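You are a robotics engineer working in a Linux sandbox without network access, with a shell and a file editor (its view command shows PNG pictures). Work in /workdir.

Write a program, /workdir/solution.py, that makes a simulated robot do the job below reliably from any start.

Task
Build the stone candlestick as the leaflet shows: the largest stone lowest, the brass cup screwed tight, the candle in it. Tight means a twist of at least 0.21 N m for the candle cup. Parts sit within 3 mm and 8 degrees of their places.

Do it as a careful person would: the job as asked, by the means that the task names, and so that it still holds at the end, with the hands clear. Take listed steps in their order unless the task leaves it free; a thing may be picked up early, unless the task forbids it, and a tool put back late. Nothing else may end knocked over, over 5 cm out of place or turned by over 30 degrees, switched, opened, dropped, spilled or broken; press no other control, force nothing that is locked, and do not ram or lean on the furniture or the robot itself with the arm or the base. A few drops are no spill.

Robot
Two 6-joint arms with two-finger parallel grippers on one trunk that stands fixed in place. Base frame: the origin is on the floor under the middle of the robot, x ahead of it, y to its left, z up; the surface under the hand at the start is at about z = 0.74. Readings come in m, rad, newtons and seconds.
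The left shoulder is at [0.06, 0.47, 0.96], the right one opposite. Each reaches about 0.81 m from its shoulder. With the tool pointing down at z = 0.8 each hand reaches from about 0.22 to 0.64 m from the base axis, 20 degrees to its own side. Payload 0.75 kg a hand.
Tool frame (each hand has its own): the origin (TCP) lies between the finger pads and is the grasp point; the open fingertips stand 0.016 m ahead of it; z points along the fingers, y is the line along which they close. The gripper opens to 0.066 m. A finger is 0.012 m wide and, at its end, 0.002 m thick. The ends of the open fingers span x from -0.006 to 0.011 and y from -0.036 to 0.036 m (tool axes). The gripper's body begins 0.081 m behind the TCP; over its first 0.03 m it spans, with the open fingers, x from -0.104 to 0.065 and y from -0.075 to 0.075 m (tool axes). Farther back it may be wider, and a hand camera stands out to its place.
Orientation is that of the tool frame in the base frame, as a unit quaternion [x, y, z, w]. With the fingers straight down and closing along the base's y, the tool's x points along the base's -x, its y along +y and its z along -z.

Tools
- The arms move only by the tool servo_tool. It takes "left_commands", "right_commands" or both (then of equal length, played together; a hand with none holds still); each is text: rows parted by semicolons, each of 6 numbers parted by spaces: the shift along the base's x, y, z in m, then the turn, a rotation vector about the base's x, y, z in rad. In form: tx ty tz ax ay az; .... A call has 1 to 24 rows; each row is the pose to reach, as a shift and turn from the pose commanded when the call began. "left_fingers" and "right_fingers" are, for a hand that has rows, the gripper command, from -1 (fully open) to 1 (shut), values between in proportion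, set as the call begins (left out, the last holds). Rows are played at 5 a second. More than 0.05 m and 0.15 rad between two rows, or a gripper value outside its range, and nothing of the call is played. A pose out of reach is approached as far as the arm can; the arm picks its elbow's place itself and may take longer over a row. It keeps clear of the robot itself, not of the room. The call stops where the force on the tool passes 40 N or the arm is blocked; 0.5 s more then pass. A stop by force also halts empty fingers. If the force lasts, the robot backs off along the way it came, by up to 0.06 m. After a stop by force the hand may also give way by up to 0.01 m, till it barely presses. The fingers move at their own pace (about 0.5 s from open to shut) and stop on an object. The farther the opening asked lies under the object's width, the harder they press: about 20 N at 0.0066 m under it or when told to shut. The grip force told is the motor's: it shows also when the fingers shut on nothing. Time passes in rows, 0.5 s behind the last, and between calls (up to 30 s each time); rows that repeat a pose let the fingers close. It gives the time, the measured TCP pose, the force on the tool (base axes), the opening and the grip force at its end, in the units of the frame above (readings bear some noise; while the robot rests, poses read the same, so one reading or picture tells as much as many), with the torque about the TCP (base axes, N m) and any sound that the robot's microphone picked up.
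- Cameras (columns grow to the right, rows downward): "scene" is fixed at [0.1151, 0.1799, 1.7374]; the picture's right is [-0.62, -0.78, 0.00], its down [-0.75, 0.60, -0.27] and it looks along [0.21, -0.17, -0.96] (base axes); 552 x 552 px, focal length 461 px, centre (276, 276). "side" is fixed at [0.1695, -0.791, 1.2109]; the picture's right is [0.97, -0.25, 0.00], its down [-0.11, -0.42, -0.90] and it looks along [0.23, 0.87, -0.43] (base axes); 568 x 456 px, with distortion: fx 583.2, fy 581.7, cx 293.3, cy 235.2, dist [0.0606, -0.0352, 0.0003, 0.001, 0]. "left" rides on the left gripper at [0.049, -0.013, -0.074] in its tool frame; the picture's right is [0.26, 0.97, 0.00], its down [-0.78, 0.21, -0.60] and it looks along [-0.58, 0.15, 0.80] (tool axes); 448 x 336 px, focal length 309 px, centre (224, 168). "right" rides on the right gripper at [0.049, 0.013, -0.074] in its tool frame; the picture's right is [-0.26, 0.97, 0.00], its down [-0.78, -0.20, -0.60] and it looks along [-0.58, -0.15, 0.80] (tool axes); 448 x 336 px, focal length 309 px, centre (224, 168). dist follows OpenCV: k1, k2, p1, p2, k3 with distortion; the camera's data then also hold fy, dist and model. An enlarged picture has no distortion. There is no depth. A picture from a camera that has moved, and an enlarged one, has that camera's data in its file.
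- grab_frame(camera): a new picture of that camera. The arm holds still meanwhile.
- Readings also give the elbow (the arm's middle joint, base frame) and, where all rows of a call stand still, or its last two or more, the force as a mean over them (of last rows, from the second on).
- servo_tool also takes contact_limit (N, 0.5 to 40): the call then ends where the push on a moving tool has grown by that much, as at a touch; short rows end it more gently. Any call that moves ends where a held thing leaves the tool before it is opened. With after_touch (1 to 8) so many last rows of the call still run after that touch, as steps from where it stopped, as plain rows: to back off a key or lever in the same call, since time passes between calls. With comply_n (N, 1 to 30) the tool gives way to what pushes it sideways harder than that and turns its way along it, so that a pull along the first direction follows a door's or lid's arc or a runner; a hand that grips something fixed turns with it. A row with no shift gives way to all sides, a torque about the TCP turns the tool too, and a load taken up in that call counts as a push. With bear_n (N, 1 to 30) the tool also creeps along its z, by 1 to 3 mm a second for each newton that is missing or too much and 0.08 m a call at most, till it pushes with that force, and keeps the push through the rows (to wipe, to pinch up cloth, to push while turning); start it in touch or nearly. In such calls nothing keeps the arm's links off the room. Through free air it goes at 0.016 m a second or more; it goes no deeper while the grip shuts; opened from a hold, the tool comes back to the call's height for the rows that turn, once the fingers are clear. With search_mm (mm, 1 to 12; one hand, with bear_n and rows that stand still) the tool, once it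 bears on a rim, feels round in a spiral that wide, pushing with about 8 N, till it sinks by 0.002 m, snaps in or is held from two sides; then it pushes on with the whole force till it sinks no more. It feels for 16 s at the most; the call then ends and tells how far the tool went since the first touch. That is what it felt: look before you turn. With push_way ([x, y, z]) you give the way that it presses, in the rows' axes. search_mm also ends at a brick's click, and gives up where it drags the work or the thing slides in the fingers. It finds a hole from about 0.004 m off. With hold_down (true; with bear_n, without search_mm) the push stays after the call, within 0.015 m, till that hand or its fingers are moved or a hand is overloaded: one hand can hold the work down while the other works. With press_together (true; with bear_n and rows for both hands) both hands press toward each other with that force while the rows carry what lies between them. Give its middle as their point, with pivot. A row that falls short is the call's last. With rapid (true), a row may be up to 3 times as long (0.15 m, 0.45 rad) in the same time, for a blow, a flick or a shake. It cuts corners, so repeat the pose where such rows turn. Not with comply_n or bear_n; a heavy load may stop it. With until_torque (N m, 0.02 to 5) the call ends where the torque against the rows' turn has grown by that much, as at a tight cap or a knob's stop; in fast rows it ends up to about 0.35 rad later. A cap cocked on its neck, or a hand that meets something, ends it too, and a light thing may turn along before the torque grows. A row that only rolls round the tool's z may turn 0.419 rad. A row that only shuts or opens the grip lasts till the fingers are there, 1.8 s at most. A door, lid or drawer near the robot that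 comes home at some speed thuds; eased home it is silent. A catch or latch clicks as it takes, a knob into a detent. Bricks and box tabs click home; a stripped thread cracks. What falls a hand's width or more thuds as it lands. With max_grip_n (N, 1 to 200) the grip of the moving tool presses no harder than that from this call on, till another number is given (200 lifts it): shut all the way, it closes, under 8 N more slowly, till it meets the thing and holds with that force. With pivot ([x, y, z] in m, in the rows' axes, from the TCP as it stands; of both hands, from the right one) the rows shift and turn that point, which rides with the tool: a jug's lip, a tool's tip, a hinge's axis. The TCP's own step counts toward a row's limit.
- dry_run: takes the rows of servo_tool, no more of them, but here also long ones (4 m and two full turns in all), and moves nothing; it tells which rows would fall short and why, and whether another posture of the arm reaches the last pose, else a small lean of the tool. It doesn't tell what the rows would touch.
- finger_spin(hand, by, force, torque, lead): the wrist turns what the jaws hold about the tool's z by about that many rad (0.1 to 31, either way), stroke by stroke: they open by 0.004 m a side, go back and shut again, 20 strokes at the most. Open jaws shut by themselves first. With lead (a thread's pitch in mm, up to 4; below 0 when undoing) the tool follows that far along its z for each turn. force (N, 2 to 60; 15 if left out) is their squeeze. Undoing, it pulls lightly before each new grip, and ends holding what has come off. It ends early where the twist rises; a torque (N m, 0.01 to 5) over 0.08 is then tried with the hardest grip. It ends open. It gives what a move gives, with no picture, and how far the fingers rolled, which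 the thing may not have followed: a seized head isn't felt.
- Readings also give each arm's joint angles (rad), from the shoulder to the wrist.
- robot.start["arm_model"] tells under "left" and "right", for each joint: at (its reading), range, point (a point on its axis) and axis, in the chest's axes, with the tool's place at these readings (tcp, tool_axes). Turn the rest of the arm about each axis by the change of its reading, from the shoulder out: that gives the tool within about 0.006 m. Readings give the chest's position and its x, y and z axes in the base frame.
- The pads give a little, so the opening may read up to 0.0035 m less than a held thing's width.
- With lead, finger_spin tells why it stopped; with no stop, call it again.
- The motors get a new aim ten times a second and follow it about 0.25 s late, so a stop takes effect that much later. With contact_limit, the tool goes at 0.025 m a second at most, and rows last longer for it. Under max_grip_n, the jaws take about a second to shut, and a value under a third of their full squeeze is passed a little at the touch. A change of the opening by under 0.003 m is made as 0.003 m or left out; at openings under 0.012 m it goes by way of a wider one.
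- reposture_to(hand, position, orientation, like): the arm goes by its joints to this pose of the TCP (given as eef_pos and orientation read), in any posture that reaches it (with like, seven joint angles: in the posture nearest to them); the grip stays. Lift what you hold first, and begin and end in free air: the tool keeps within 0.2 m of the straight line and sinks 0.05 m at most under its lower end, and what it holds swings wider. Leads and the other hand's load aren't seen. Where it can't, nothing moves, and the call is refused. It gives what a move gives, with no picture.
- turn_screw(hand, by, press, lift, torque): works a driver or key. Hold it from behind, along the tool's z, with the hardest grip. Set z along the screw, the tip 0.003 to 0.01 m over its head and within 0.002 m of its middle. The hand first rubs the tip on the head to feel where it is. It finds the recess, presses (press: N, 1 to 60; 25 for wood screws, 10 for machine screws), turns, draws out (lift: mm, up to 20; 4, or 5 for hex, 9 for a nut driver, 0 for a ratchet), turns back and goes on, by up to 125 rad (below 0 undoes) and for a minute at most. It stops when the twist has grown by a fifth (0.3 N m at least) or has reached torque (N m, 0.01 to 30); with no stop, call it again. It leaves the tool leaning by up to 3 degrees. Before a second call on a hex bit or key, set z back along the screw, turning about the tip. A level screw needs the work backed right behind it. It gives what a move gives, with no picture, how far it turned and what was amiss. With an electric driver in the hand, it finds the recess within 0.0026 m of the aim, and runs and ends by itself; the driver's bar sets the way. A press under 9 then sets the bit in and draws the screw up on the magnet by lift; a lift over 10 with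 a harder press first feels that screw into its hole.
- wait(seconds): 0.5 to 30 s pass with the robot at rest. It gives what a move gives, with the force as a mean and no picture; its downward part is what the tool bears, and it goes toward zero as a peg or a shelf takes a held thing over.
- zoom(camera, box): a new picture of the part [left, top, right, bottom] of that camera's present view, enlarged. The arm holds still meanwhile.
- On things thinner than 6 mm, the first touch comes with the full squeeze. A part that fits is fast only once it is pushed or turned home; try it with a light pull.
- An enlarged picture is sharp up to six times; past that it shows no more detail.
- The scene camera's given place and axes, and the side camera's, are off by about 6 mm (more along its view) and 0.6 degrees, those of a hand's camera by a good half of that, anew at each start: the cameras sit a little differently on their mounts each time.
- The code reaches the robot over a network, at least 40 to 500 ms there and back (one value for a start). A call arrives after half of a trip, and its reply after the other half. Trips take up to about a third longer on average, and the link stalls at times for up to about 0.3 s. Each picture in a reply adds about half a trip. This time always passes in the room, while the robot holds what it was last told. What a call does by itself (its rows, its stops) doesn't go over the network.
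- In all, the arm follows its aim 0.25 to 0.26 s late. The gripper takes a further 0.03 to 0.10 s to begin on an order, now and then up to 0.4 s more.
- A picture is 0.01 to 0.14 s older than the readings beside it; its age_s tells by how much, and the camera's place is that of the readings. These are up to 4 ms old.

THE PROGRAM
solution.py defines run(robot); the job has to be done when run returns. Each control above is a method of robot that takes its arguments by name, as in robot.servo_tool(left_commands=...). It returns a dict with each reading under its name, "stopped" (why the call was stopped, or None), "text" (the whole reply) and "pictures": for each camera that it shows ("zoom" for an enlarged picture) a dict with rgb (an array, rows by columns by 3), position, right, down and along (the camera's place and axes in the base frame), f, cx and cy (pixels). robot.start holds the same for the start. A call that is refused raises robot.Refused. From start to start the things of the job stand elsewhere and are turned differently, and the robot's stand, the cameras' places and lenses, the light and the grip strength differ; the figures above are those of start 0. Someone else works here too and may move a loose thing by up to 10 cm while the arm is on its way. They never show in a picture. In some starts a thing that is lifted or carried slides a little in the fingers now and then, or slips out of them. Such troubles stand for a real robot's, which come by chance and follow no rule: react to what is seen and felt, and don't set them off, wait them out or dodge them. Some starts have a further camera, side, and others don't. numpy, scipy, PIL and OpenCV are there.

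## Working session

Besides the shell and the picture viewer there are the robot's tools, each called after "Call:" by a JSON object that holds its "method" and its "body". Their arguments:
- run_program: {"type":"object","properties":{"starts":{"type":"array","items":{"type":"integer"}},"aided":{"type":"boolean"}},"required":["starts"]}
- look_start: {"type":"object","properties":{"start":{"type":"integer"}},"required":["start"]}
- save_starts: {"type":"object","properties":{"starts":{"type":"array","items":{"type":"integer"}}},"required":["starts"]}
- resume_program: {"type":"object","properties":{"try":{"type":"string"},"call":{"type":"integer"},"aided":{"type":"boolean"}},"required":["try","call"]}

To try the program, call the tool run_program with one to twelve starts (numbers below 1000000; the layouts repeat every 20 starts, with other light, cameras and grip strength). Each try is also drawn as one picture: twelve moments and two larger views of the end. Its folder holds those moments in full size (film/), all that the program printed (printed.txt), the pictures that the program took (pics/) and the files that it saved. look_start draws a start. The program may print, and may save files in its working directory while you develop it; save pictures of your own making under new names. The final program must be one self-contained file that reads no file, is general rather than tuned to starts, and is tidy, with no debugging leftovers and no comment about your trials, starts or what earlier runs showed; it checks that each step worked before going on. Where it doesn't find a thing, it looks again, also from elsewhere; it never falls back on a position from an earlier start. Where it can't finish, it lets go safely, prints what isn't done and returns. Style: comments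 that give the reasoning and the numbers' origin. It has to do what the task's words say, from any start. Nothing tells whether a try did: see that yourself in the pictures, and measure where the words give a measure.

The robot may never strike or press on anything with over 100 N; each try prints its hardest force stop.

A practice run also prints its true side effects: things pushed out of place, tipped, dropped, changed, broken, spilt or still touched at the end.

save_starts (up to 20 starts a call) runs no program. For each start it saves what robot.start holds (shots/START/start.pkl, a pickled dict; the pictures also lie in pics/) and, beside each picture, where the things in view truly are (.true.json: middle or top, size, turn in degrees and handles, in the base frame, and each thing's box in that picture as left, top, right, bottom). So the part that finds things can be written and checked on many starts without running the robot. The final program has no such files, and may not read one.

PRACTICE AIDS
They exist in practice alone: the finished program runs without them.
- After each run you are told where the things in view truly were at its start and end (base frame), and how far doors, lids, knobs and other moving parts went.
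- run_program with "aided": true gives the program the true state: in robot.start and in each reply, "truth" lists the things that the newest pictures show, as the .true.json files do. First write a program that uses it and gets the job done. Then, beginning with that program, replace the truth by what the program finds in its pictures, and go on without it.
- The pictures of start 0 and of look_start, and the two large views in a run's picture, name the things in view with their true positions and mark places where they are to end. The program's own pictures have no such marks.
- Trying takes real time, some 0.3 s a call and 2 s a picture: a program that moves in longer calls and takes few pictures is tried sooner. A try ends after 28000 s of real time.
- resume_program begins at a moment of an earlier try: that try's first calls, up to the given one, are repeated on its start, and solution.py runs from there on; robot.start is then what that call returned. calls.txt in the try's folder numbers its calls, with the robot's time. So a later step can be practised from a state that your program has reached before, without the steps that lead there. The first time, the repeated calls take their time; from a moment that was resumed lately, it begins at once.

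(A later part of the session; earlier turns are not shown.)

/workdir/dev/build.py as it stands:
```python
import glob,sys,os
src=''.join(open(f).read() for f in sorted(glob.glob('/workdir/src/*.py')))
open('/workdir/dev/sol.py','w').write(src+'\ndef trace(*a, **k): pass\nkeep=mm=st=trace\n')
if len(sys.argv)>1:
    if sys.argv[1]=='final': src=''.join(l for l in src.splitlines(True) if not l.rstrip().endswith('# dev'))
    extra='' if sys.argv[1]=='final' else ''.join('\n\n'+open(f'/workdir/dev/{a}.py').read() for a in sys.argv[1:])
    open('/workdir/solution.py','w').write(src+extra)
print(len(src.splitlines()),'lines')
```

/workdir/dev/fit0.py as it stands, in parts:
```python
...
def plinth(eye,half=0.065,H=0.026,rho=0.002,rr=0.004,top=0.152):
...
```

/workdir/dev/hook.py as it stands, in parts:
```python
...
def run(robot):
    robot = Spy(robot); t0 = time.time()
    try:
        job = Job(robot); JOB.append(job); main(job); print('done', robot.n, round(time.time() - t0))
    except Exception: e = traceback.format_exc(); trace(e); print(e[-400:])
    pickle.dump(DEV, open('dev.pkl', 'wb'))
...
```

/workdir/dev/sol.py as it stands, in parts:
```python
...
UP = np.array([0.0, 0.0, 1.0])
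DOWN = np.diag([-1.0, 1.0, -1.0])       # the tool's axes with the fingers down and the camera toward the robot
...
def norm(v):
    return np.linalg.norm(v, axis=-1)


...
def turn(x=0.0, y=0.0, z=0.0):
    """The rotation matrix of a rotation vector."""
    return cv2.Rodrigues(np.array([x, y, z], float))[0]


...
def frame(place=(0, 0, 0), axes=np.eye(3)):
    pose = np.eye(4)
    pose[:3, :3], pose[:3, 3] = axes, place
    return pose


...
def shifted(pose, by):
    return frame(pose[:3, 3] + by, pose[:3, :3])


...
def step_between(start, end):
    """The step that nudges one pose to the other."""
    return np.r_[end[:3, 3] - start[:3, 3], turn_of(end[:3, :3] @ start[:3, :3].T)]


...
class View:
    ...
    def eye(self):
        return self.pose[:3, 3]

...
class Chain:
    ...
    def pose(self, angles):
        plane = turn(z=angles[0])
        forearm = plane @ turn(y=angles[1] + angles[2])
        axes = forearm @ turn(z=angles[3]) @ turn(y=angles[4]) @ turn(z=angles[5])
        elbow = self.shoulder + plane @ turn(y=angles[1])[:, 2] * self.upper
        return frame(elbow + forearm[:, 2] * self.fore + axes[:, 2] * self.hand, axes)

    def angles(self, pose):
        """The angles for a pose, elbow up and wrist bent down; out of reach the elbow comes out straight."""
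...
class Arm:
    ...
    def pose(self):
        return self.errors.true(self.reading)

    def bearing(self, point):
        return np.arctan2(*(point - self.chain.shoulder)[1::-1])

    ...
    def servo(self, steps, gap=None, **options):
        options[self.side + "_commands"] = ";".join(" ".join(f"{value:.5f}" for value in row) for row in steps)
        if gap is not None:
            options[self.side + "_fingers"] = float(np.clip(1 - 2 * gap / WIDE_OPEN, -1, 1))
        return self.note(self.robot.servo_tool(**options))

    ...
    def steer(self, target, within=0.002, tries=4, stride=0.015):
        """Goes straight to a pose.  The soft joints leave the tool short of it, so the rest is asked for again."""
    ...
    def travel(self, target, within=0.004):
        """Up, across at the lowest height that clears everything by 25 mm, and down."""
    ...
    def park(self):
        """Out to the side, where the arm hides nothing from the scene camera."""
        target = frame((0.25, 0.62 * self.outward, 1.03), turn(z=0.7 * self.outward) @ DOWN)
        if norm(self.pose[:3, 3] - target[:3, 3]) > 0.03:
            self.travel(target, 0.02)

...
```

Call:
{"method": "run_program", "body": {"starts": [4,18,10], "aided": true}}

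```text
start 4: the program ran to its end; ended at 702 s after 468 calls; force stops 0; side effects: cairn white is still touched; picture: runs/013_start4/film.png
truly, at the start (base frame, m): slate plinth middle [0.465, -0.063, 0.816], turned -89.0 degrees; drilled stone middle [0.455, 0.1, 0.76], turned 43.0 degrees; drilled stone middle [0.42, 0.309, 0.759], turned 12.0 degrees; drilled stone middle [0.339, -0.177, 0.75], turned 163.0 degrees; drilled stone middle [0.32, 0.122, 0.757], turned -95.0 degrees; drilled stone middle [0.394, 0.178, 0.757], turned -10.0 degrees; wooden collar middle [0.364, -0.278, 0.761], turned 94.0 degrees; drip dish middle [0.449, -0.278, 0.76], turned 94.0 degrees; candle middle [0.459, -0.362, 0.798], turned 94.0 degrees; candle cup middle [0.369, -0.368, 0.765], turned 94.0 degrees; stone board middle [0.399, 0.212, 0.744], turned -71.0 degrees; fittings board middle [0.411, -0.32, 0.752], turned -86.0 degrees; leaflet middle [0.742, -0.097, 0.873], turned -86.0 degrees
truly, at the end (base frame, m): slate plinth middle [0.379, -0.041, 0.816], turned -73.0 degrees; drilled stone middle [0.379, -0.044, 0.78], turned -58.0 degrees; drilled stone middle [0.499, 0.394, 0.781], turned -9.0 degrees; drilled stone middle [0.339, -0.177, 0.75], turned 163.0 degrees; drilled stone middle [0.32, 0.122, 0.757], turned -95.0 degrees; drilled stone middle [0.394, 0.178, 0.757], turned -10.0 degrees; wooden collar middle [0.364, -0.278, 0.761], turned 94.0 degrees; drip dish middle [0.449, -0.278, 0.76], turned 94.0 degrees; candle middle [0.459, -0.362, 0.798], turned 94.0 degrees; candle cup middle [0.369, -0.368, 0.765], turned 94.0 degrees; towel middle [0.652, 0.491, 0.761], its own corners [[0.757, 0.514, 0.758], [0.757, 0.43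, 0.749], [0.608, 0.519, 0.742], [0.56, 0.624, 0.743]], 26% lying open; stone board middle [0.399, 0.212, 0.744], turned -71.0 degrees; fittings board middle [0.411, -0.32, 0.752], turned -86.0 degrees
276 TROUBLE no hand can bring the white stone to the rod
395 TROUBLE no hand can bring the white stone to the rod
468 TROUBLE there is no room to put the white stone down
              ~~~~~~~~~^^
  File "solution.py", line 1483, in build
    self.put_on(self.fetch(part))
                ~~~~~~~~~~^^^^^^
  File "solution.py", line 1326, in fetch
    self.put_down(arm)
    ~~~~~~~~~~~~~^^^^^
  File "solution.py", line 1306, in put_down
    raise Trouble(f"there is no room to put the {part.name} down")
<run_path>.Trouble: there is no room to put the white stone down

start 18: the program ran to its end; ended at 227 s after 138 calls; force stops 0; side effects: cairn grey is still touched; picture: runs/013_start18/film.png
truly, at the start (base frame, m): slate plinth middle [0.449, -0.091, 0.816], turned -127.0 degrees; drilled stone middle [0.543, 0.138, 0.76], turned -10.0 degrees; drilled stone middle [0.392, 0.353, 0.757], turned -82.0 degrees; drilled stone middle [0.541, 0.268, 0.758], turned -22.0 degrees; drilled stone middle [0.325, 0.328, 0.757], turned 102.0 degrees; drilled stone middle [0.402, 0.265, 0.757], turned 126.0 degrees; wooden collar middle [0.361, -0.27, 0.761], turned 92.0 degrees; drip dish middle [0.446, -0.273, 0.76], turned 92.0 degrees; candle middle [0.453, -0.358, 0.798], turned 92.0 degrees; candle cup middle [0.382, -0.325, 0.765], turned 110.0 degrees; fittings board middle [0.407, -0.314, 0.752], turned -88.0 degrees; stone board middle [0.447, 0.224, 0.744], turned -81.0 degrees; leaflet middle [0.773, -0.091, 0.873], turned -89.0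 degrees
truly, at the end (base frame, m): slate plinth middle [0.369, -0.049, 0.816], turned -121.0 degrees; drilled stone middle [0.544, 0.138, 0.79], turned -9.0 degrees; drilled stone middle [0.392, 0.353, 0.757], turned -82.0 degrees; drilled stone middle [0.541, 0.268, 0.758], turned -22.0 degrees; drilled stone middle [0.325, 0.328, 0.757], turned 102.0 degrees; drilled stone middle [0.402, 0.265, 0.757], turned 126.0 degrees; wooden collar middle [0.361, -0.27, 0.761], turned 92.0 degrees; drip dish middle [0.446, -0.273, 0.76], turned 92.0 degrees; candle middle [0.453, -0.358, 0.798], turned 92.0 degrees; candle cup middle [0.382, -0.325, 0.765], turned 110.0 degrees; stone board middle [0.447, 0.224, 0.744], turned -81.0 degrees; leaflet middle [0.773, -0.091, 0.873], turned -89.0 degrees; towel middle [0.652, 0.491, 0.761], its own corners [[0.757, 0.514, 0.758], [0.757, 0.43, 0.749], [0.608, 0.519, 0.742], [0.56, 0.624, 0.743]], 26% lying open; fittings board middle [0.407, -0.314, 0.752], turned -88.0 degrees
138 TROUBLE there is no room to put the grey stone down
               ~~~~~~~~~^^
  File "solution.py", line 1483, in build
    self.put_on(self.fetch(part))
                ~~~~~~~~~~^^^^^^
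  File "solution.py", line 1326, in fetch
    self.put_down(arm)
    ~~~~~~~~~~~~~^^^^^
  File "solution.py", line 1306, in put_down
    raise Trouble(f"there is no room to put the {part.name} down")
<run_path>.Trouble: there is no room to put the grey stone down

start 10: the program ran to its end; ended at 150 s after 97 calls; force stops 0; side effects: cairn beige is still touched; picture: runs/013_start10/film.png
truly, at the start (base frame, m): slate plinth middle [0.447, -0.103, 0.816], turned -128.0 degrees; drilled stone middle [0.428, 0.07, 0.757], turned 122.0 degrees; drilled stone middle [0.413, 0.329, 0.759], turned 98.0 degrees; drilled stone middle [0.293, -0.123, 0.75], turned 168.0 degrees; drilled stone middle [0.294, -0.048, 0.749], turned -24.0 degrees; drilled stone middle [0.33, 0.179, 0.757], turned 77.0 degrees; wooden collar middle [0.325, -0.278, 0.761], turned 86.0 degrees; drip dish middle [0.409, -0.289, 0.76], turned 86.0 degrees; candle middle [0.409, -0.374, 0.798], turned 86.0 degrees; candle cup middle [0.319, -0.368, 0.765], turned 86.0 degrees; fittings board middle [0.367, -0.326, 0.752], turned -94.0 degrees; stone board middle [0.335, 0.224, 0.744], turned -103.0 degrees; leaflet middle [0.716, -0.066, 0.873], turned -107.0 degrees
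truly, at the end (base frame, m): slate plinth middle [0.447, -0.103, 0.816], turned -128.0 degrees; drilled stone middle [0.504, 0.234, 0.752], turned 149.0 degrees; drilled stone middle [0.413, 0.329, 0.759], turned 98.0 degrees; drilled stone middle [0.293, -0.123, 0.75], turned 168.0 degrees; drilled stone middle [0.295, -0.049, 0.778], turned -23.0 degrees; drilled stone middle [0.33, 0.179, 0.757], turned 77.0 degrees; wooden collar middle [0.325, -0.278, 0.761], turned 86.0 degrees; drip dish middle [0.409, -0.289, 0.76], turned 86.0 degrees; candle middle [0.409, -0.374, 0.798], turned 86.0 degrees; candle cup middle [0.319, -0.368, 0.765], turned 86.0 degrees; stone board middle [0.335, 0.224, 0.744], turned -103.0 degrees; fittings board middle [0.367, -0.326, 0.752], turned -94.0 degrees; leaflet middle [0.716, -0.066, 0.873], turned -107.0 degrees
97 TROUBLE there is no room to put the tan stone down
e 1482, in build
    self.prepare()
    ~~~~~~~~~~~~^^
  File "solution.py", line 1405, in prepare
    self.put_down(self.pick(blocking[0], onward=False), strip)
    ~~~~~~~~~~~~~^^^^^^^^^^^^^^^^^^^^^^^^^^^^^^^^^^^^^^^^^^^^^
  File "solution.py", line 1306, in put_down
    raise Trouble(f"there is no room to put the {part.name} down")
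<run_path>.Trouble: there is no room to put the tan stone down
```

```bash
cd /workdir && sed -i 's/print(e\[-400:\])/print(e.splitlines()[-1])/' dev/hook.py && head -120 runs/013_start4/trace.txt | cut -c1-150; grep -v glide runs/013_start18/trace.txt | head -22 | cut -c1-150
```

```text
8 survey []
8 == grey stone
8 spot [380. -40.] []
8 slide left 0.6 0.6 [465. -62.6] [380. -40.]
34 gauge left [1.11 2.44 1.84 1.89 1.4 2.04] [-0.17 0.2 0.33 0.12 -0.86 -3.76]
39  rod 0.86 [-0.3 -0.8 -0. ] mm [-0.1 0. -0.1] deg
42  gap 7.1
52 survey []
52 spot [379.9 -41.1] []
78 gauge left [2.57 1.98 2.31 1.69 0.62 0.9 ] [-0.32 0.18 0.36 0.11 -0.85 -3.9 ]
104 gauge right [1.36 3.01 3.78 1.42 1.28] [-0.09 0.58 -0.21 0.84 -1.47 0.25]
114   examine grey stone [0.91 0.82] [5.2 4.4 1.2] mm [-0.5 -0.2 5.6] deg
114  take grey stone left cost 1.07 slant 26.0
121   near [0.88 0.81 0.91] [0.4 0.1 0.2] mm [0.4 -0.3 0.7] deg
121    glide [-0.2 1.6 34.7]
122    glide [-3.4 1. 4.7]
123    glide [-1.1 0. 0.8]
124    glide [0.4 0. -0.4]
125   near [0.88 0.81 0.91 0.8 ] [0. 0.1 0. ] mm [0.1 -0.2 0.1] deg
125   waist in tool [3.6 0.2 8.7]
127   in hand 0.81 [-0.8 -1. 0.9] mm [-0.9 -0.7 1.9] deg gap 54.6
130   in hand 0.8 [-0.1 -0.1 0.1] mm [-0.1 -0. 0.2] deg gap 54.6
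137   in hand 0.82 [-0.1 -0. 0. ] mm [0.3 -0.3 -0.1] deg gap 54.6
142   in hand 0.8 [-0. 0. 0.1] mm [0.1 -0. 0. ] deg gap 54.6
143   watch 0.96 [-0. 0.1 0.8] mm [0.1 -0. -0. ] deg
143   sight [0.77 0.61] [0.6 -0.7 -0.6] mm [-0.1 -0.3 -0.3] deg foot [0.1 1.2 10.5] lean 0.2
143       truth [1. -1. 913.] tilt 1
143    glide [0.1 1.2 8.5]
144    glide [0.6 0.5 6.7]
145    glide [0.9 -0.6 7.1]
146    glide [0.4 -1.8 7.5]
147    glide [-0.5 -0.7 3.7]
148    glide [-1. -0.1 2.1]
149    glide [-0.5 0.1 2. ]
150    glide [0.2 0.4 1.4]
151    glide [0.2 0.6 1.1]
152    glide [0.2 0.6 0.9]
153    glide [0.2 0.4 0.8]
154    glide [0.4 -0. 0.8]
155    glide [0.4 -0.2 0.7]
156    glide [0.5 -0.6 0.6]
157    glide [0.6 -1. 0.1]
158    glide [-0. 0. -2.2]
160   in hand 0.8 [0.1 0. 0.1] mm [0.3 -0.2 -0.6] deg gap 54.6
161   watch 0.92 [-0. 0.1 0.8] mm [0.1 -0.1 -0. ] deg
161   sight [0.8 0.72] [0.2 -0.2 -0.3] mm [-0. -0.1 -0.2] deg foot [-1.4 -0.2 -15.3] lean 1.0
161       truth [-1. -2. 887.] tilt 1
164   in hand 0.7 [-0.4 0.8 0.1] mm [-1.1 0.4 1. ] deg gap 54.6
165   watch 1.0 [0.1 0.1 0.9] mm [0.1 -0. -0. ] deg
165   sight [0.67 0.68] [0.2 -0.5 -0.6] mm [0.3 -0.7 -0.5] deg foot [-0.7 -1.1 -122.4] lean 2.2
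165       truth [-1. -3. 780.] tilt 1
169   watch 0.94 [0.1 0.1 0.8] mm [0.1 -0. -0. ] deg
169   in place 0.77 0.75 [0.2 -0.3 1.9] mm [3.7 -5. -1.6] deg
169       truth [0. -3. 780.] tilt 0
169 == white stone
169 spot [379.9 -41.1] []
176   examine white stone [0.81 0.7 ] [4.8 4. -1.3] mm [-1.5 -1.3 -0.4] deg
176  take white stone left cost 2.06 slant 17.0
183   near [0.81 0.67 0.88] [-0. -0.2 0.7] mm [0.7 0.6 -1.4] deg
183    glide [-0. 0.5 34. ]
184    glide [-3.6 1.9 4.3]
185    glide [-2.3 1.1 1.6]
186    glide [-0.4 0.3 0.8]
187   near [0.81 0.76 0.91 0.79] [-0.1 -0.3 0.4] mm [0.6 0. -0.5] deg
187   waist in tool [3.5 -0.3 10.6]
189   in hand 0.74 [-1.2 -0.4 0.9] mm [0.4 0.2 -0.6] deg gap 51.2
192   in hand 0.74 [-0.2 -0.1 0.2] mm [-0.3 0.1 0.1] deg gap 51.2
192  put down white stone [514.5 357.6 760.9]
196   in hand 0.75 [-0. -0.1 -0.1] mm [0.3 -0.1 -0.2] deg gap 51.2
196    glide [0.7 -0. 23.2]
197    glide [-0.5 0.2 6.2]
198    glide [-0.8 -0. 3.1]
199    glide [-0.6 -0.1 1.4]
200    glide [-1.3 -0. -0.9]
211   examine white stone [0.75 0.76] [1.3 0.2 -1. ] mm [0.4 -0. -3.7] deg
211  take white stone left cost 10.33 slant 0.0
215   near [0.72 0.7 0.86] [-0. -0.5 0.4] mm [-0.1 -0.1 2.8] deg
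215    glide [-0.4 0.5 34.6]
216    glide [3.4 -1.6 8.6]
217    glide [1.4 -0.5 5.3]
218    glide [-0.8 0. 3. ]
219    glide [-0.2 0.1 3. ]
220    glide [0.2 0.1 0.4]
221   near [0.71 0.7 0.86 0.75] [-0. -0.1 0. ] mm [-0.2 0.1 0.1] deg
221   waist in tool [2.8 -0. 8.8]
223   in hand 0.79 [1.3 -0.2 1.6] mm [0.3 -1.6 0.7] deg gap 51.2
226   in hand 0.8 [-0. -0. 0.1] mm [-0.4 0. -0.2] deg gap 51.2
226  put down white stone [500.2 390.8 758.2]
231   in hand 0.79 [0. 0. -0.1] mm [0.1 -0. 0.2] deg gap 51.2
231    glide [-3.1 1.1 23.4]
232    glide [-1.3 1.2 6.2]
233    glide [-0.1 0. 3.9]
234    glide [0.4 -0.2 1.9]
235    glide [1. -0.3 0.5]
246   examine white stone [0.76 0.67] [1.3 0.2 -0.8] mm [0.1 0.1 -1.9] deg
246  take white stone left cost 10.28 slant 0.0
251   near [0.77 0.71 0.84] [-0. -0.4 -0.1] mm [-0. 0. 1.3] deg
251    glide [-0.1 -0.6 36.3]
252    glide [1.8 -0.5 16.6]
253    glide [-1.9 1.3 4.1]
254    glide [-0. 1. 3.]
255    glide [0.2 0.5 1.7]
256    glide [-0. -0.7 1. ]
257   near [0.76 0.64 0.84 0.76] [-0. -0.2 -0.2] mm [-0.2 -0.1 -0.1] deg
257   waist in tool [3.2 0.7 10.3]
259   in hand 0.79 [0.1 0.1 -0.8] mm [-0.7 -1. 0.3] deg gap 51.2
262   in hand 0.8 [0.1 0.1 -0. ] mm [0.7 -0.6 0.3] deg gap 51.2
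262  put down white stone [502. 390.5 762.2]
268   in hand 0.76 [0. -0. -0.1] mm [0.1 0.1 0. ] deg gap 51.2
268    glide [-0. -0. 22.]
269    glide [-0.7 1. 6. ]
270    glide [-1.7 0.7 3.2]
271    glide [-3.5 0.8 -1.7]
272    glide [1.6 -0.6 -2. ]
276 TROUBLE no hand can bring the white stone to the rod
284 survey []
284 spot [379.9 -41.1] []
293   examine white stone [0.74 0.76] [1.1 3. -0.6] mm [1. 0.3 -3. ] deg
293  take white stone left cost 10.31 slant 0.0
297   near [0.68 0.75 0.84] [-0.1 -0.3 -0.1] mm [-0.7 -0.1 -1.2] deg
8 survey []
8 == grey stone
8 spot [380. -40.] []
8 slide left 0.62 0.6 [470. -85.] [380. -40.]
34 gauge left [3.46 1.52 1.97 2.31 1.26] [0.78 -0.3 -0.18 -0.79 -0.59 -0.91]
39  rod 0.78 [0.1 0.1 0.4] mm [-0.1 0. 0.1] deg
42  gap 7.2
52 survey []
52 spot [389.3 -43.2] []
78 gauge left [1.87 1.21 2.87 0.93 1.64] [0.59 -0.29 -0.09 -0.76 -0.58 -1. ]
104 gauge right [1.33 1.71 1.55 3.54 2.2 ] [0.76 0.45 -0.15 -1.7 -0.75 -0.25]
114   examine grey stone [0.77 0.82] [-3.5 0.8 1. ] mm [-0.1 -0.2 -2.6] deg
114  take grey stone left cost 0.96 slant 26.0
123   near [0.77 0.78 0.94] [-0.5 -0. 0.3] mm [-0.1 -0.2 0.5] deg
133   near [0.77 0.78 0.94 0.8 ] [0.1 0. 0.1] mm [-0.1 0. -0.1] deg
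133   waist in tool [1.4 0.4 4.8]
135   in hand 0.79 [-0.9 -0.2 0.7] mm [-0.8 0.4 1. ] deg gap 54.7
138   in hand 0.79 [-1.8 -0.1 0.9] mm [-1. -0.4 1.5] deg gap 54.7
138 TROUBLE there is no room to put the grey stone down
138 Traceback (most recent call last):
  File "solution.py", line 1530, in run
    job = Job(robot); JOB.append(job); main(job); print('done', robot.n, round(time.time() - t0))
```

```bash
cd /workdir && cat > dev/x4.py <<'E'
def main(job):
    rng = np.random.default_rng(1); R = {}; job.plinth.pose = None
    for arm in job.arms:
        arm.other.park()
        for k in range(10):
            p = np.r_[rng.uniform(.35, .39), rng.uniform(-.05, -.02), .97]; pitch = [.45, .3][k % 2] if arm.side == 'left' else [0, .45][k % 2]
            T = frame(p, turn(z=arm.bearing(p)) @ turn(y=-pitch) @ DOWN)
            for mode in 'ABCD':
                arm.travel(shifted(T, rng.normal(0, .01, 3) + UP * .04), 0.01); arm.steer(shifted(T, UP * .014 + rng.normal(0, .001, 3)), .002, 2, stride=.006); n0 = job.robot.n; ok = False
                for _ in range(16):
                    miss = T[:3, 3] - arm.pose[:3, 3]; h = -miss[2]; off = norm(miss[:2])
                    if h < .002 and off < .0005: ok = True; break
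                    if h < -.001: break
                    drop = min(max(h - .007, 0.002 if off < .001 else 0.001), max(h, 0))
                    if mode == 'A': step = np.r_[miss[:2], -drop, 0, 0, 0]
                    elif mode == 'D': step = np.r_[.6 * miss[:2], -drop, 0, 0, 0]
                    else:
                        q = arm.chain.angles(arm.reading); P = arm.chain.pose(q); J = np.array([step_between(P, arm.chain.pose(q + 1e-4 * e)) / 1e-4 for e in np.eye(6)]).T
                        if mode == 'B': dq = np.zeros(6); dq[3:5] = np.linalg.solve(J[:2, 3:5], miss[:2]); step = J @ dq + np.r_[0, 0, -drop, 0, 0, 0]
                        else: dq = np.zeros(6); dq[[0, 1, 4]] = np.linalg.solve(J[:3][:, [0, 1, 4]], np.r_[miss[:2], -drop]); step = J @ dq
                    arm.servo([step])
                n = job.robot.n - n0; h = arm.pose[2, 3] - T[2, 3]; e0 = norm((T - arm.pose)[:2, 3]); ang = np.degrees(norm(step_between(T, arm.pose)[3:]))
                es = []
                for j in range(2): arm.servo([[0, 0, -.001 * i, 0, 0, 0] for i in (1, 2, 3)]); es.append(norm((T - arm.pose)[:2, 3]))
                R.setdefault(mode, []).append((ok, n, h * 1000, e0 * 1000, es[0] * 1000, es[1] * 1000, ang))
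    for m, r in R.items(): r = np.array(r, float); print(m, 'mean', r.mean(0), 'max', r.max(0), 'minh', r[:, 2].min().round(1))
E
python3 dev/build.py hook x4
```

```text
1493 lines
```

Call:
{"method": "run_program", "body": {"starts": [4]}}

```text
start 4: the program ran to its end; ended at 1263 s after 1095 calls; force stops 0; side effects: none; picture: runs/014_start4/film.png
truly, at the start (base frame, m): slate plinth middle [0.465, -0.063, 0.816], turned -89.0 degrees; drilled stone middle [0.455, 0.1, 0.76], turned 43.0 degrees; drilled stone middle [0.42, 0.309, 0.759], turned 12.0 degrees; drilled stone middle [0.339, -0.177, 0.75], turned 163.0 degrees; drilled stone middle [0.32, 0.122, 0.757], turned -95.0 degrees; drilled stone middle [0.394, 0.178, 0.757], turned -10.0 degrees; wooden collar middle [0.364, -0.278, 0.761], turned 94.0 degrees; drip dish middle [0.449, -0.278, 0.76], turned 94.0 degrees; candle middle [0.459, -0.362, 0.798], turned 94.0 degrees; candle cup middle [0.369, -0.368, 0.765], turned 94.0 degrees; stone board middle [0.399, 0.212, 0.744], turned -71.0 degrees; fittings board middle [0.411, -0.32, 0.752], turned -86.0 degrees; leaflet middle [0.742, -0.097, 0.873], turned -86.0 degrees
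truly, at the end (base frame, m): slate plinth middle [0.465, -0.063, 0.816], turned -89.0 degrees; drilled stone middle [0.455, 0.1, 0.76], turned 43.0 degrees; drilled stone middle [0.42, 0.309, 0.759], turned 12.0 degrees; drilled stone middle [0.339, -0.177, 0.75], turned 163.0 degrees; drilled stone middle [0.32, 0.122, 0.757], turned -95.0 degrees; drilled stone middle [0.394, 0.178, 0.757], turned -10.0 degrees; wooden collar middle [0.364, -0.278, 0.761], turned 94.0 degrees; drip dish middle [0.449, -0.278, 0.76], turned 94.0 degrees; candle middle [0.459, -0.362, 0.798], turned 94.0 degrees; candle cup middle [0.369, -0.368, 0.765], turned 94.0 degrees; stone board middle [0.399, 0.212, 0.744], turned -71.0 degrees; fittings board middle [0.411, -0.32, 0.752], turned -86.0 degrees; leaflet middle [0.742, -0.097, 0.873], turned -86.0 degrees
A mean [ 0.75  7.1  -0.39  0.48  0.59  0.8   0.75] max [ 1.   15.    1.8   1.5   1.19  2.39  2.26] minh -2.7
B mean [0.9  6.5  0.11 0.38 0.51 0.62 0.95] max [ 1.   14.    1.9   1.02  1.09  1.52  2.08] minh -2.6
C mean [0.65 8.9  0.29 0.43 0.68 0.8  1.37] max [ 1.   16.    2.3   1.08  2.27  2.37  2.21] minh -2.5
D mean [0.85 7.8  0.14 0.4  0.67 0.62 0.5 ] max [ 1.   16.    1.8   1.17  1.19  1.15  1.27] minh -3.1
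done 1095 1233
```

```bash
cd /workdir && wc -l src/* dev/hook.py dev/build.py
```

```text
  101 src/a_geometry.py
  180 src/b_shapes.py
  261 src/c_vision.py
   37 src/c_vision2_kit.py
  102 src/d0_scene.py
  261 src/d_arm.py
   63 src/e_gauge.py
  124 src/f_hand.py
  364 src/g_job.py
   38 dev/hook.py
    8 dev/build.py
 1539 total
```

```bash
cd /workdir && cat src/a_geometry.py src/b_shapes.py
```

```text
"""Builds the stone candlestick.

The scene camera says roughly where the parts lie.  Everything fine is done with the hand cameras, by laying a
known outline of a part on the edges in a picture.  The plinth, seen from several sides, is also the gauge that
takes the joints' errors out of each arm's readings.  Each part is looked at, taken, measured again as it sits in
the fingers, brought over the rod and let down; then it is checked that it is on.

Poses are 4 x 4 matrices; lengths are in metres and angles in radians.
"""
import itertools

import cv2
import numpy as np
from scipy.linalg import block_diag
from scipy.optimize import least_squares
from scipy.spatial.transform import Rotation

TABLE = 0.74                    # height of the table top, from the task sheet
UP = np.array([0.0, 0.0, 1.0])
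DOWN = np.diag([-1.0, 1.0, -1.0])       # the tool's axes with the fingers down and the camera toward the robot


class Trouble(Exception):
    """A step did not work; the caller looks again and starts the step anew."""


# ------------------------------------------------------------------------------------------------- geometry

def norm(v):
    return np.linalg.norm(v, axis=-1)


def unit(v):
    return v / np.maximum(norm(v), 1e-12)[..., None]


def wrap(angle):
    return (angle + np.pi) % (2 * np.pi) - np.pi


def turn(x=0.0, y=0.0, z=0.0):
    """The rotation matrix of a rotation vector."""
    return cv2.Rodrigues(np.array([x, y, z], float))[0]


def turn_of(matrix):
    return Rotation.from_matrix(matrix[:3, :3]).as_rotvec()


def turn_between(a, b):
    """The shortest rotation that takes the direction a to the direction b."""
    axis = np.cross(a, b)
    return turn(*unit(axis) * np.arctan2(norm(axis), np.dot(a, b)))


def frame(place=(0, 0, 0), axes=np.eye(3)):
    pose = np.eye(4)
    pose[:3, :3], pose[:3, 3] = axes, place
    return pose


def inverse(pose):
    return frame(-pose[:3, :3].T @ pose[:3, 3], pose[:3, :3].T)


def carry(pose, points):
    return np.asarray(points, float) @ pose[:3, :3].T + pose[:3, 3]


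def shifted(pose, by):
    return frame(pose[:3, 3] + by, pose[:3, :3])


def nudged(pose, step):
    """The pose shifted by step[:3] and turned about its own origin by step[3:]."""
    return frame(pose[:3, 3] + step[:3], turn(*step[3:]) @ pose[:3, :3])


def step_between(start, end):
    """The step that nudges one pose to the other."""
    return np.r_[end[:3, 3] - start[:3, 3], turn_of(end[:3, :3] @ start[:3, :3].T)]


def heading(pose):
    return np.arctan2(pose[1, 0], pose[0, 0])


def lean(pose):
    """The angle between a pose's z axis and the vertical."""
    return np.arccos(np.clip(pose[2, 2], -1, 1))


def ring(count):
    """Unit vectors round the z axis."""
    angle = (np.arange(count) + 0.5) * 2 * np.pi / count
    return np.c_[np.cos(angle), np.sin(angle), np.zeros(count)]


def least(choices):
    """The choice whose first entry, its cost, is least; None if there is no choice."""
    return min(choices, key=lambda choice: choice[0], default=None)


# ------------------------------------------------------------------------------------------------- shapes
# A shape's outline(eye) gives, in the shape's own frame, points on the edges seen from the eye, for each the
# outward normal of the plane through the eye and that edge, and a kind: RIM for an edge of any sort, HOLE where
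# the side that the normal points to is dark, LIT where it is bright.
RIM, HOLE, LIT = 0, -1, 1
ROD_RADIUS, ROD_TOP, PLINTH_HALF, PLINTH_TOP = 0.004, 0.152, 0.065, 0.026      # heights above the table


def edge_normals(points, tangents, outward, eye):
    normals = unit(np.cross(tangents, points - eye))
    return normals * np.where((normals * outward).sum(-1) < 0, -1, 1)[..., None]


def joined(pieces):
    return (np.vstack([p[0] for p in pieces]), np.vstack([p[1] for p in pieces]),
            np.concatenate([np.full(len(p[0]), p[2]) for p in pieces]))


def box(low, high):
    return np.array(list(itertools.product(*zip(low, high))), float)


def block_outline(corners, eye, spacing, bevel=0.0):
    """Points and normals along the silhouette of a convex block, grown by the radius of its edges."""
    middle = corners.mean(0)
    rays = (corners - eye) @ turn_between(UP, unit(middle - eye))
    order = cv2.convexHull((rays[:, :2] / rays[:, 2:]).astype(np.float32), returnPoints=False)[:, 0]
    points, tangents = [], []
    for start, end in zip(corners[order], corners[np.roll(order, 1)]):
        count = max(int(norm(end - start) / spacing), 1)
        points.append(start + np.outer((np.arange(count) + 0.5) / count, end - start))
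        tangents.append(np.tile(end - start, (count, 1)))
    points = np.vstack(points)
    normals = edge_normals(points, np.vstack(tangents), points - middle, eye)
    return points + bevel * normals, normals


class Fingers:
    """The two fingers in the tool's frame, as wedges measured from the hand cameras' pictures."""
    tip = box((-0.0012, 0.0, 0.0156), (0.0086, 0.0020, 0.0156))[::2]        # y counts from the pad outward
    root = box((-0.0176, 0.0046, -0.03), (0.0178, 0.0221, -0.03))[::2]

    def __init__(self, gap):
        self.gap = gap

    def wedges(self, length=1.0):
        corners = np.vstack([self.tip, self.tip + length * (self.root - self.tip)]) + [0, self.gap / 2, 0]
        return corners, corners * [1, -1, 1]

    def outline(self, eye):
        pieces = []
        for wedge in self.wedges():
            points, normals = block_outline(wedge, eye, 0.002)
            free = points[:, 2] > -0.02         # further back the wedge runs into the finger's base
            pieces.append((points[free], normals[free], LIT))
        return joined(pieces)


class Plinth:
    """The slate block with its rod; the origin lies on the table, under the rod."""
    bevel = 0.003
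    corners = box((bevel - PLINTH_HALF,) * 2 + (bevel,), (PLINTH_HALF - bevel,) * 2 + (PLINTH_TOP - bevel,))
    half = np.array([PLINTH_HALF, PLINTH_HALF, 0.0])

    def __init__(self):
        self.built = PLINTH_TOP         # the height up to which parts cover the rod

    def skin(self):
        flat = np.linspace(-PLINTH_HALF, PLINTH_HALF, 17)
        top = [(x, y, PLINTH_TOP) for x in flat for y in flat]
        return np.vstack([top] + [ring(6) * ROD_RADIUS + UP * z for z in np.linspace(PLINTH_TOP, ROD_TOP, 30)])

    def outline(self, eye):
        pieces = [(*block_outline(self.corners, eye, 0.005, self.bevel), LIT)]
        rod = np.outer(np.arange(self.built + 0.004, ROD_TOP - 0.002, 0.004), UP)
        across = unit(np.cross(UP, rod - eye))
        pieces += [(rod + side * ROD_RADIUS * across, side * across, RIM) for side in (-1, 1)]
        return joined(pieces)


POWERS = np.array([p for p in itertools.product(range(6), repeat=3) if sum(p) <= 5 and p[2] <= 1])


class Stone:
    """A drilled pebble; the origin is the middle of its hole, z runs along the hole and x along its length.

    A convex body is given by how far it reaches in each direction.  Here that is an ellipsoid's reach, changed
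    by a polynomial in the direction (the terms are POWERS, the factors in thousandths).
    """

    def __init__(self, half, factors, mouth):
        self.half, self.factors = np.array(half), np.array(factors) / 1000
        self.mouth = np.array(mouth)        # the hole's upper rim: radius, height and its slopes along x and y

    def terms(self, directions):
        scaled = directions * self.half
        return norm(scaled)[..., None] * (unit(scaled)[..., None, :] ** POWERS).prod(-1)

    def reach(self, directions):
        return norm(directions * self.half) + self.terms(directions) @ self.factors

    def touch(self, directions):
        """The surface points that have these normals: the gradient of the reach."""
        steps = np.eye(3) * 1e-4
        return (self.reach(directions[:, None] + steps) - self.reach(directions[:, None] - steps)) / 2e-4

    def skin(self):
        return self.touch(np.vstack([unit((ring(32) + UP * z) / self.half) for z in (-1, -0.3, 0, 0.3, 0.7, 1.5)]))

    def outline(self, eye):
        # Normals are spread evenly on the sphere that the ellipsoid is a stretched copy of, then leaned toward
        # the eye until their tangent planes pass through it.
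        toward = unit(eye / self.half)
        around = ring(72) @ turn_between(UP, toward).T
        leaning = np.zeros((len(around), 1))
        for _ in range(4):
            normals = (around + leaning * toward) / self.half
            leaning = leaning + ((self.reach(normals) - normals @ eye) / norm(eye / self.half))[:, None]
        normals = unit((around + leaning * toward) / self.half)
        out = ring(24)
        rim = out * self.mouth[0]
        rim[:, 2] = (self.mouth[1] + rim[:, :2] @ self.mouth[2:]) * np.sign(eye[2])
        tangents = np.roll(rim, 1, 0) - np.roll(rim, -1, 0)
        return joined([(self.touch(normals), normals, RIM), (rim, edge_normals(rim, tangents, -out, eye), HOLE)])


class Turned:
    """A turned part, given by its cross-section: corners (radius, height) in mm, anticlockwise, about an origin
    on the axis at half height.  Where creases is false, the corners show only in the silhouette."""
    cell = 0.0001

    def __init__(self, section, creases=True):
        self.section, self.creases = np.array(section) / 1000, creases
        self.half = np.array([self.section[:, 0].max()] * 2 + [self.section[:, 1].max()])
        self.solid = np.zeros((int(2 * self.half[2] / self.cell) + 5, int(self.half[0] / self.cell) + 5), np.uint8)
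        cv2.fillPoly(self.solid, [np.round(self.cells(self.section)).astype(np.int32)], 1)
        self.solid = cv2.erode(self.solid, np.ones((3, 3)))

    def cells(self, places):
        return (places + [0, self.half[2]]) / self.cell + [0, 1]

    def reach(self, directions):
        return (np.stack([norm(directions[..., :2]), directions[..., 2]], -1) @ self.section.T).max(-1)

    def skin(self):
        ends = zip(self.section, np.roll(self.section, 1, 0))
        places = np.vstack([np.linspace(a, b, int(norm(b - a) / 0.006) + 1, endpoint=False) for a, b in ends])
        return np.vstack([ring(int(radius / 0.001) + 1) * radius + UP * height for radius, height in places])

    def in_sight(self, points, eye):
        path = points[:, None] + unit(eye - points)[:, None] * np.geomspace(0.0004, 0.07, 50)[:, None]
        cells = self.cells(np.stack([norm(path[..., :2]), path[..., 2]], -1)).round().astype(int)
        cells = np.clip(cells, 0, np.array(self.solid.shape[::-1]) - 1)
        return ~self.solid[cells[..., 1], cells[..., 0]].any(1)

    def outline(self, eye):
        sides = np.roll(self.section, -1, 0) - self.section
        faces = unit(sides[:, ::-1] * [1, -1])      # outward normals of the sides that begin at each corner
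        pieces = []
        for (radius, height), side, face, last in zip(self.section, sides, faces, np.roll(faces, 1, 0)):
            if radius > 0.003:
                out = ring(max(int(radius / 0.00035), 24))
                points = out * radius + UP * height
                facing = [((out * f[0] + UP * f[1]) * (eye - points)).sum(-1) > 0 for f in (face, last)]
                keep = (facing[0] | facing[1]) if self.creases else (facing[0] != facing[1])
                points, out = points[keep], out[keep]
                pieces.append((points, edge_normals(points, np.cross(UP, out), out, eye)))
            # An outer wall's silhouette lies where its normal is square to the line of sight.
            cosine = (radius + face[1] * (height - eye[2]) / max(face[0], 1e-6)) / max(norm(eye[:2]), 1e-6)
            if face[0] > 0.1 and radius > 0.003 and abs(cosine) < 0.95:
                count = max(int(norm(side) / 0.002), 1)
                along = [radius, height] + np.outer((np.arange(count) + 0.5) / count, side)
                for angle in np.arctan2(eye[1], eye[0]) + np.arccos(cosine) * np.array([-1, 1]):
                    basis = np.array([[np.cos(angle), np.sin(angle), 0], UP])
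                    pieces.append((along @ basis, np.tile(face @ basis, (count, 1))))
        points, normals, kinds = joined([(*piece, RIM) for piece in pieces])
        keep = self.in_sight(points, eye)
        return points[keep], normals[keep], kinds[keep]
```

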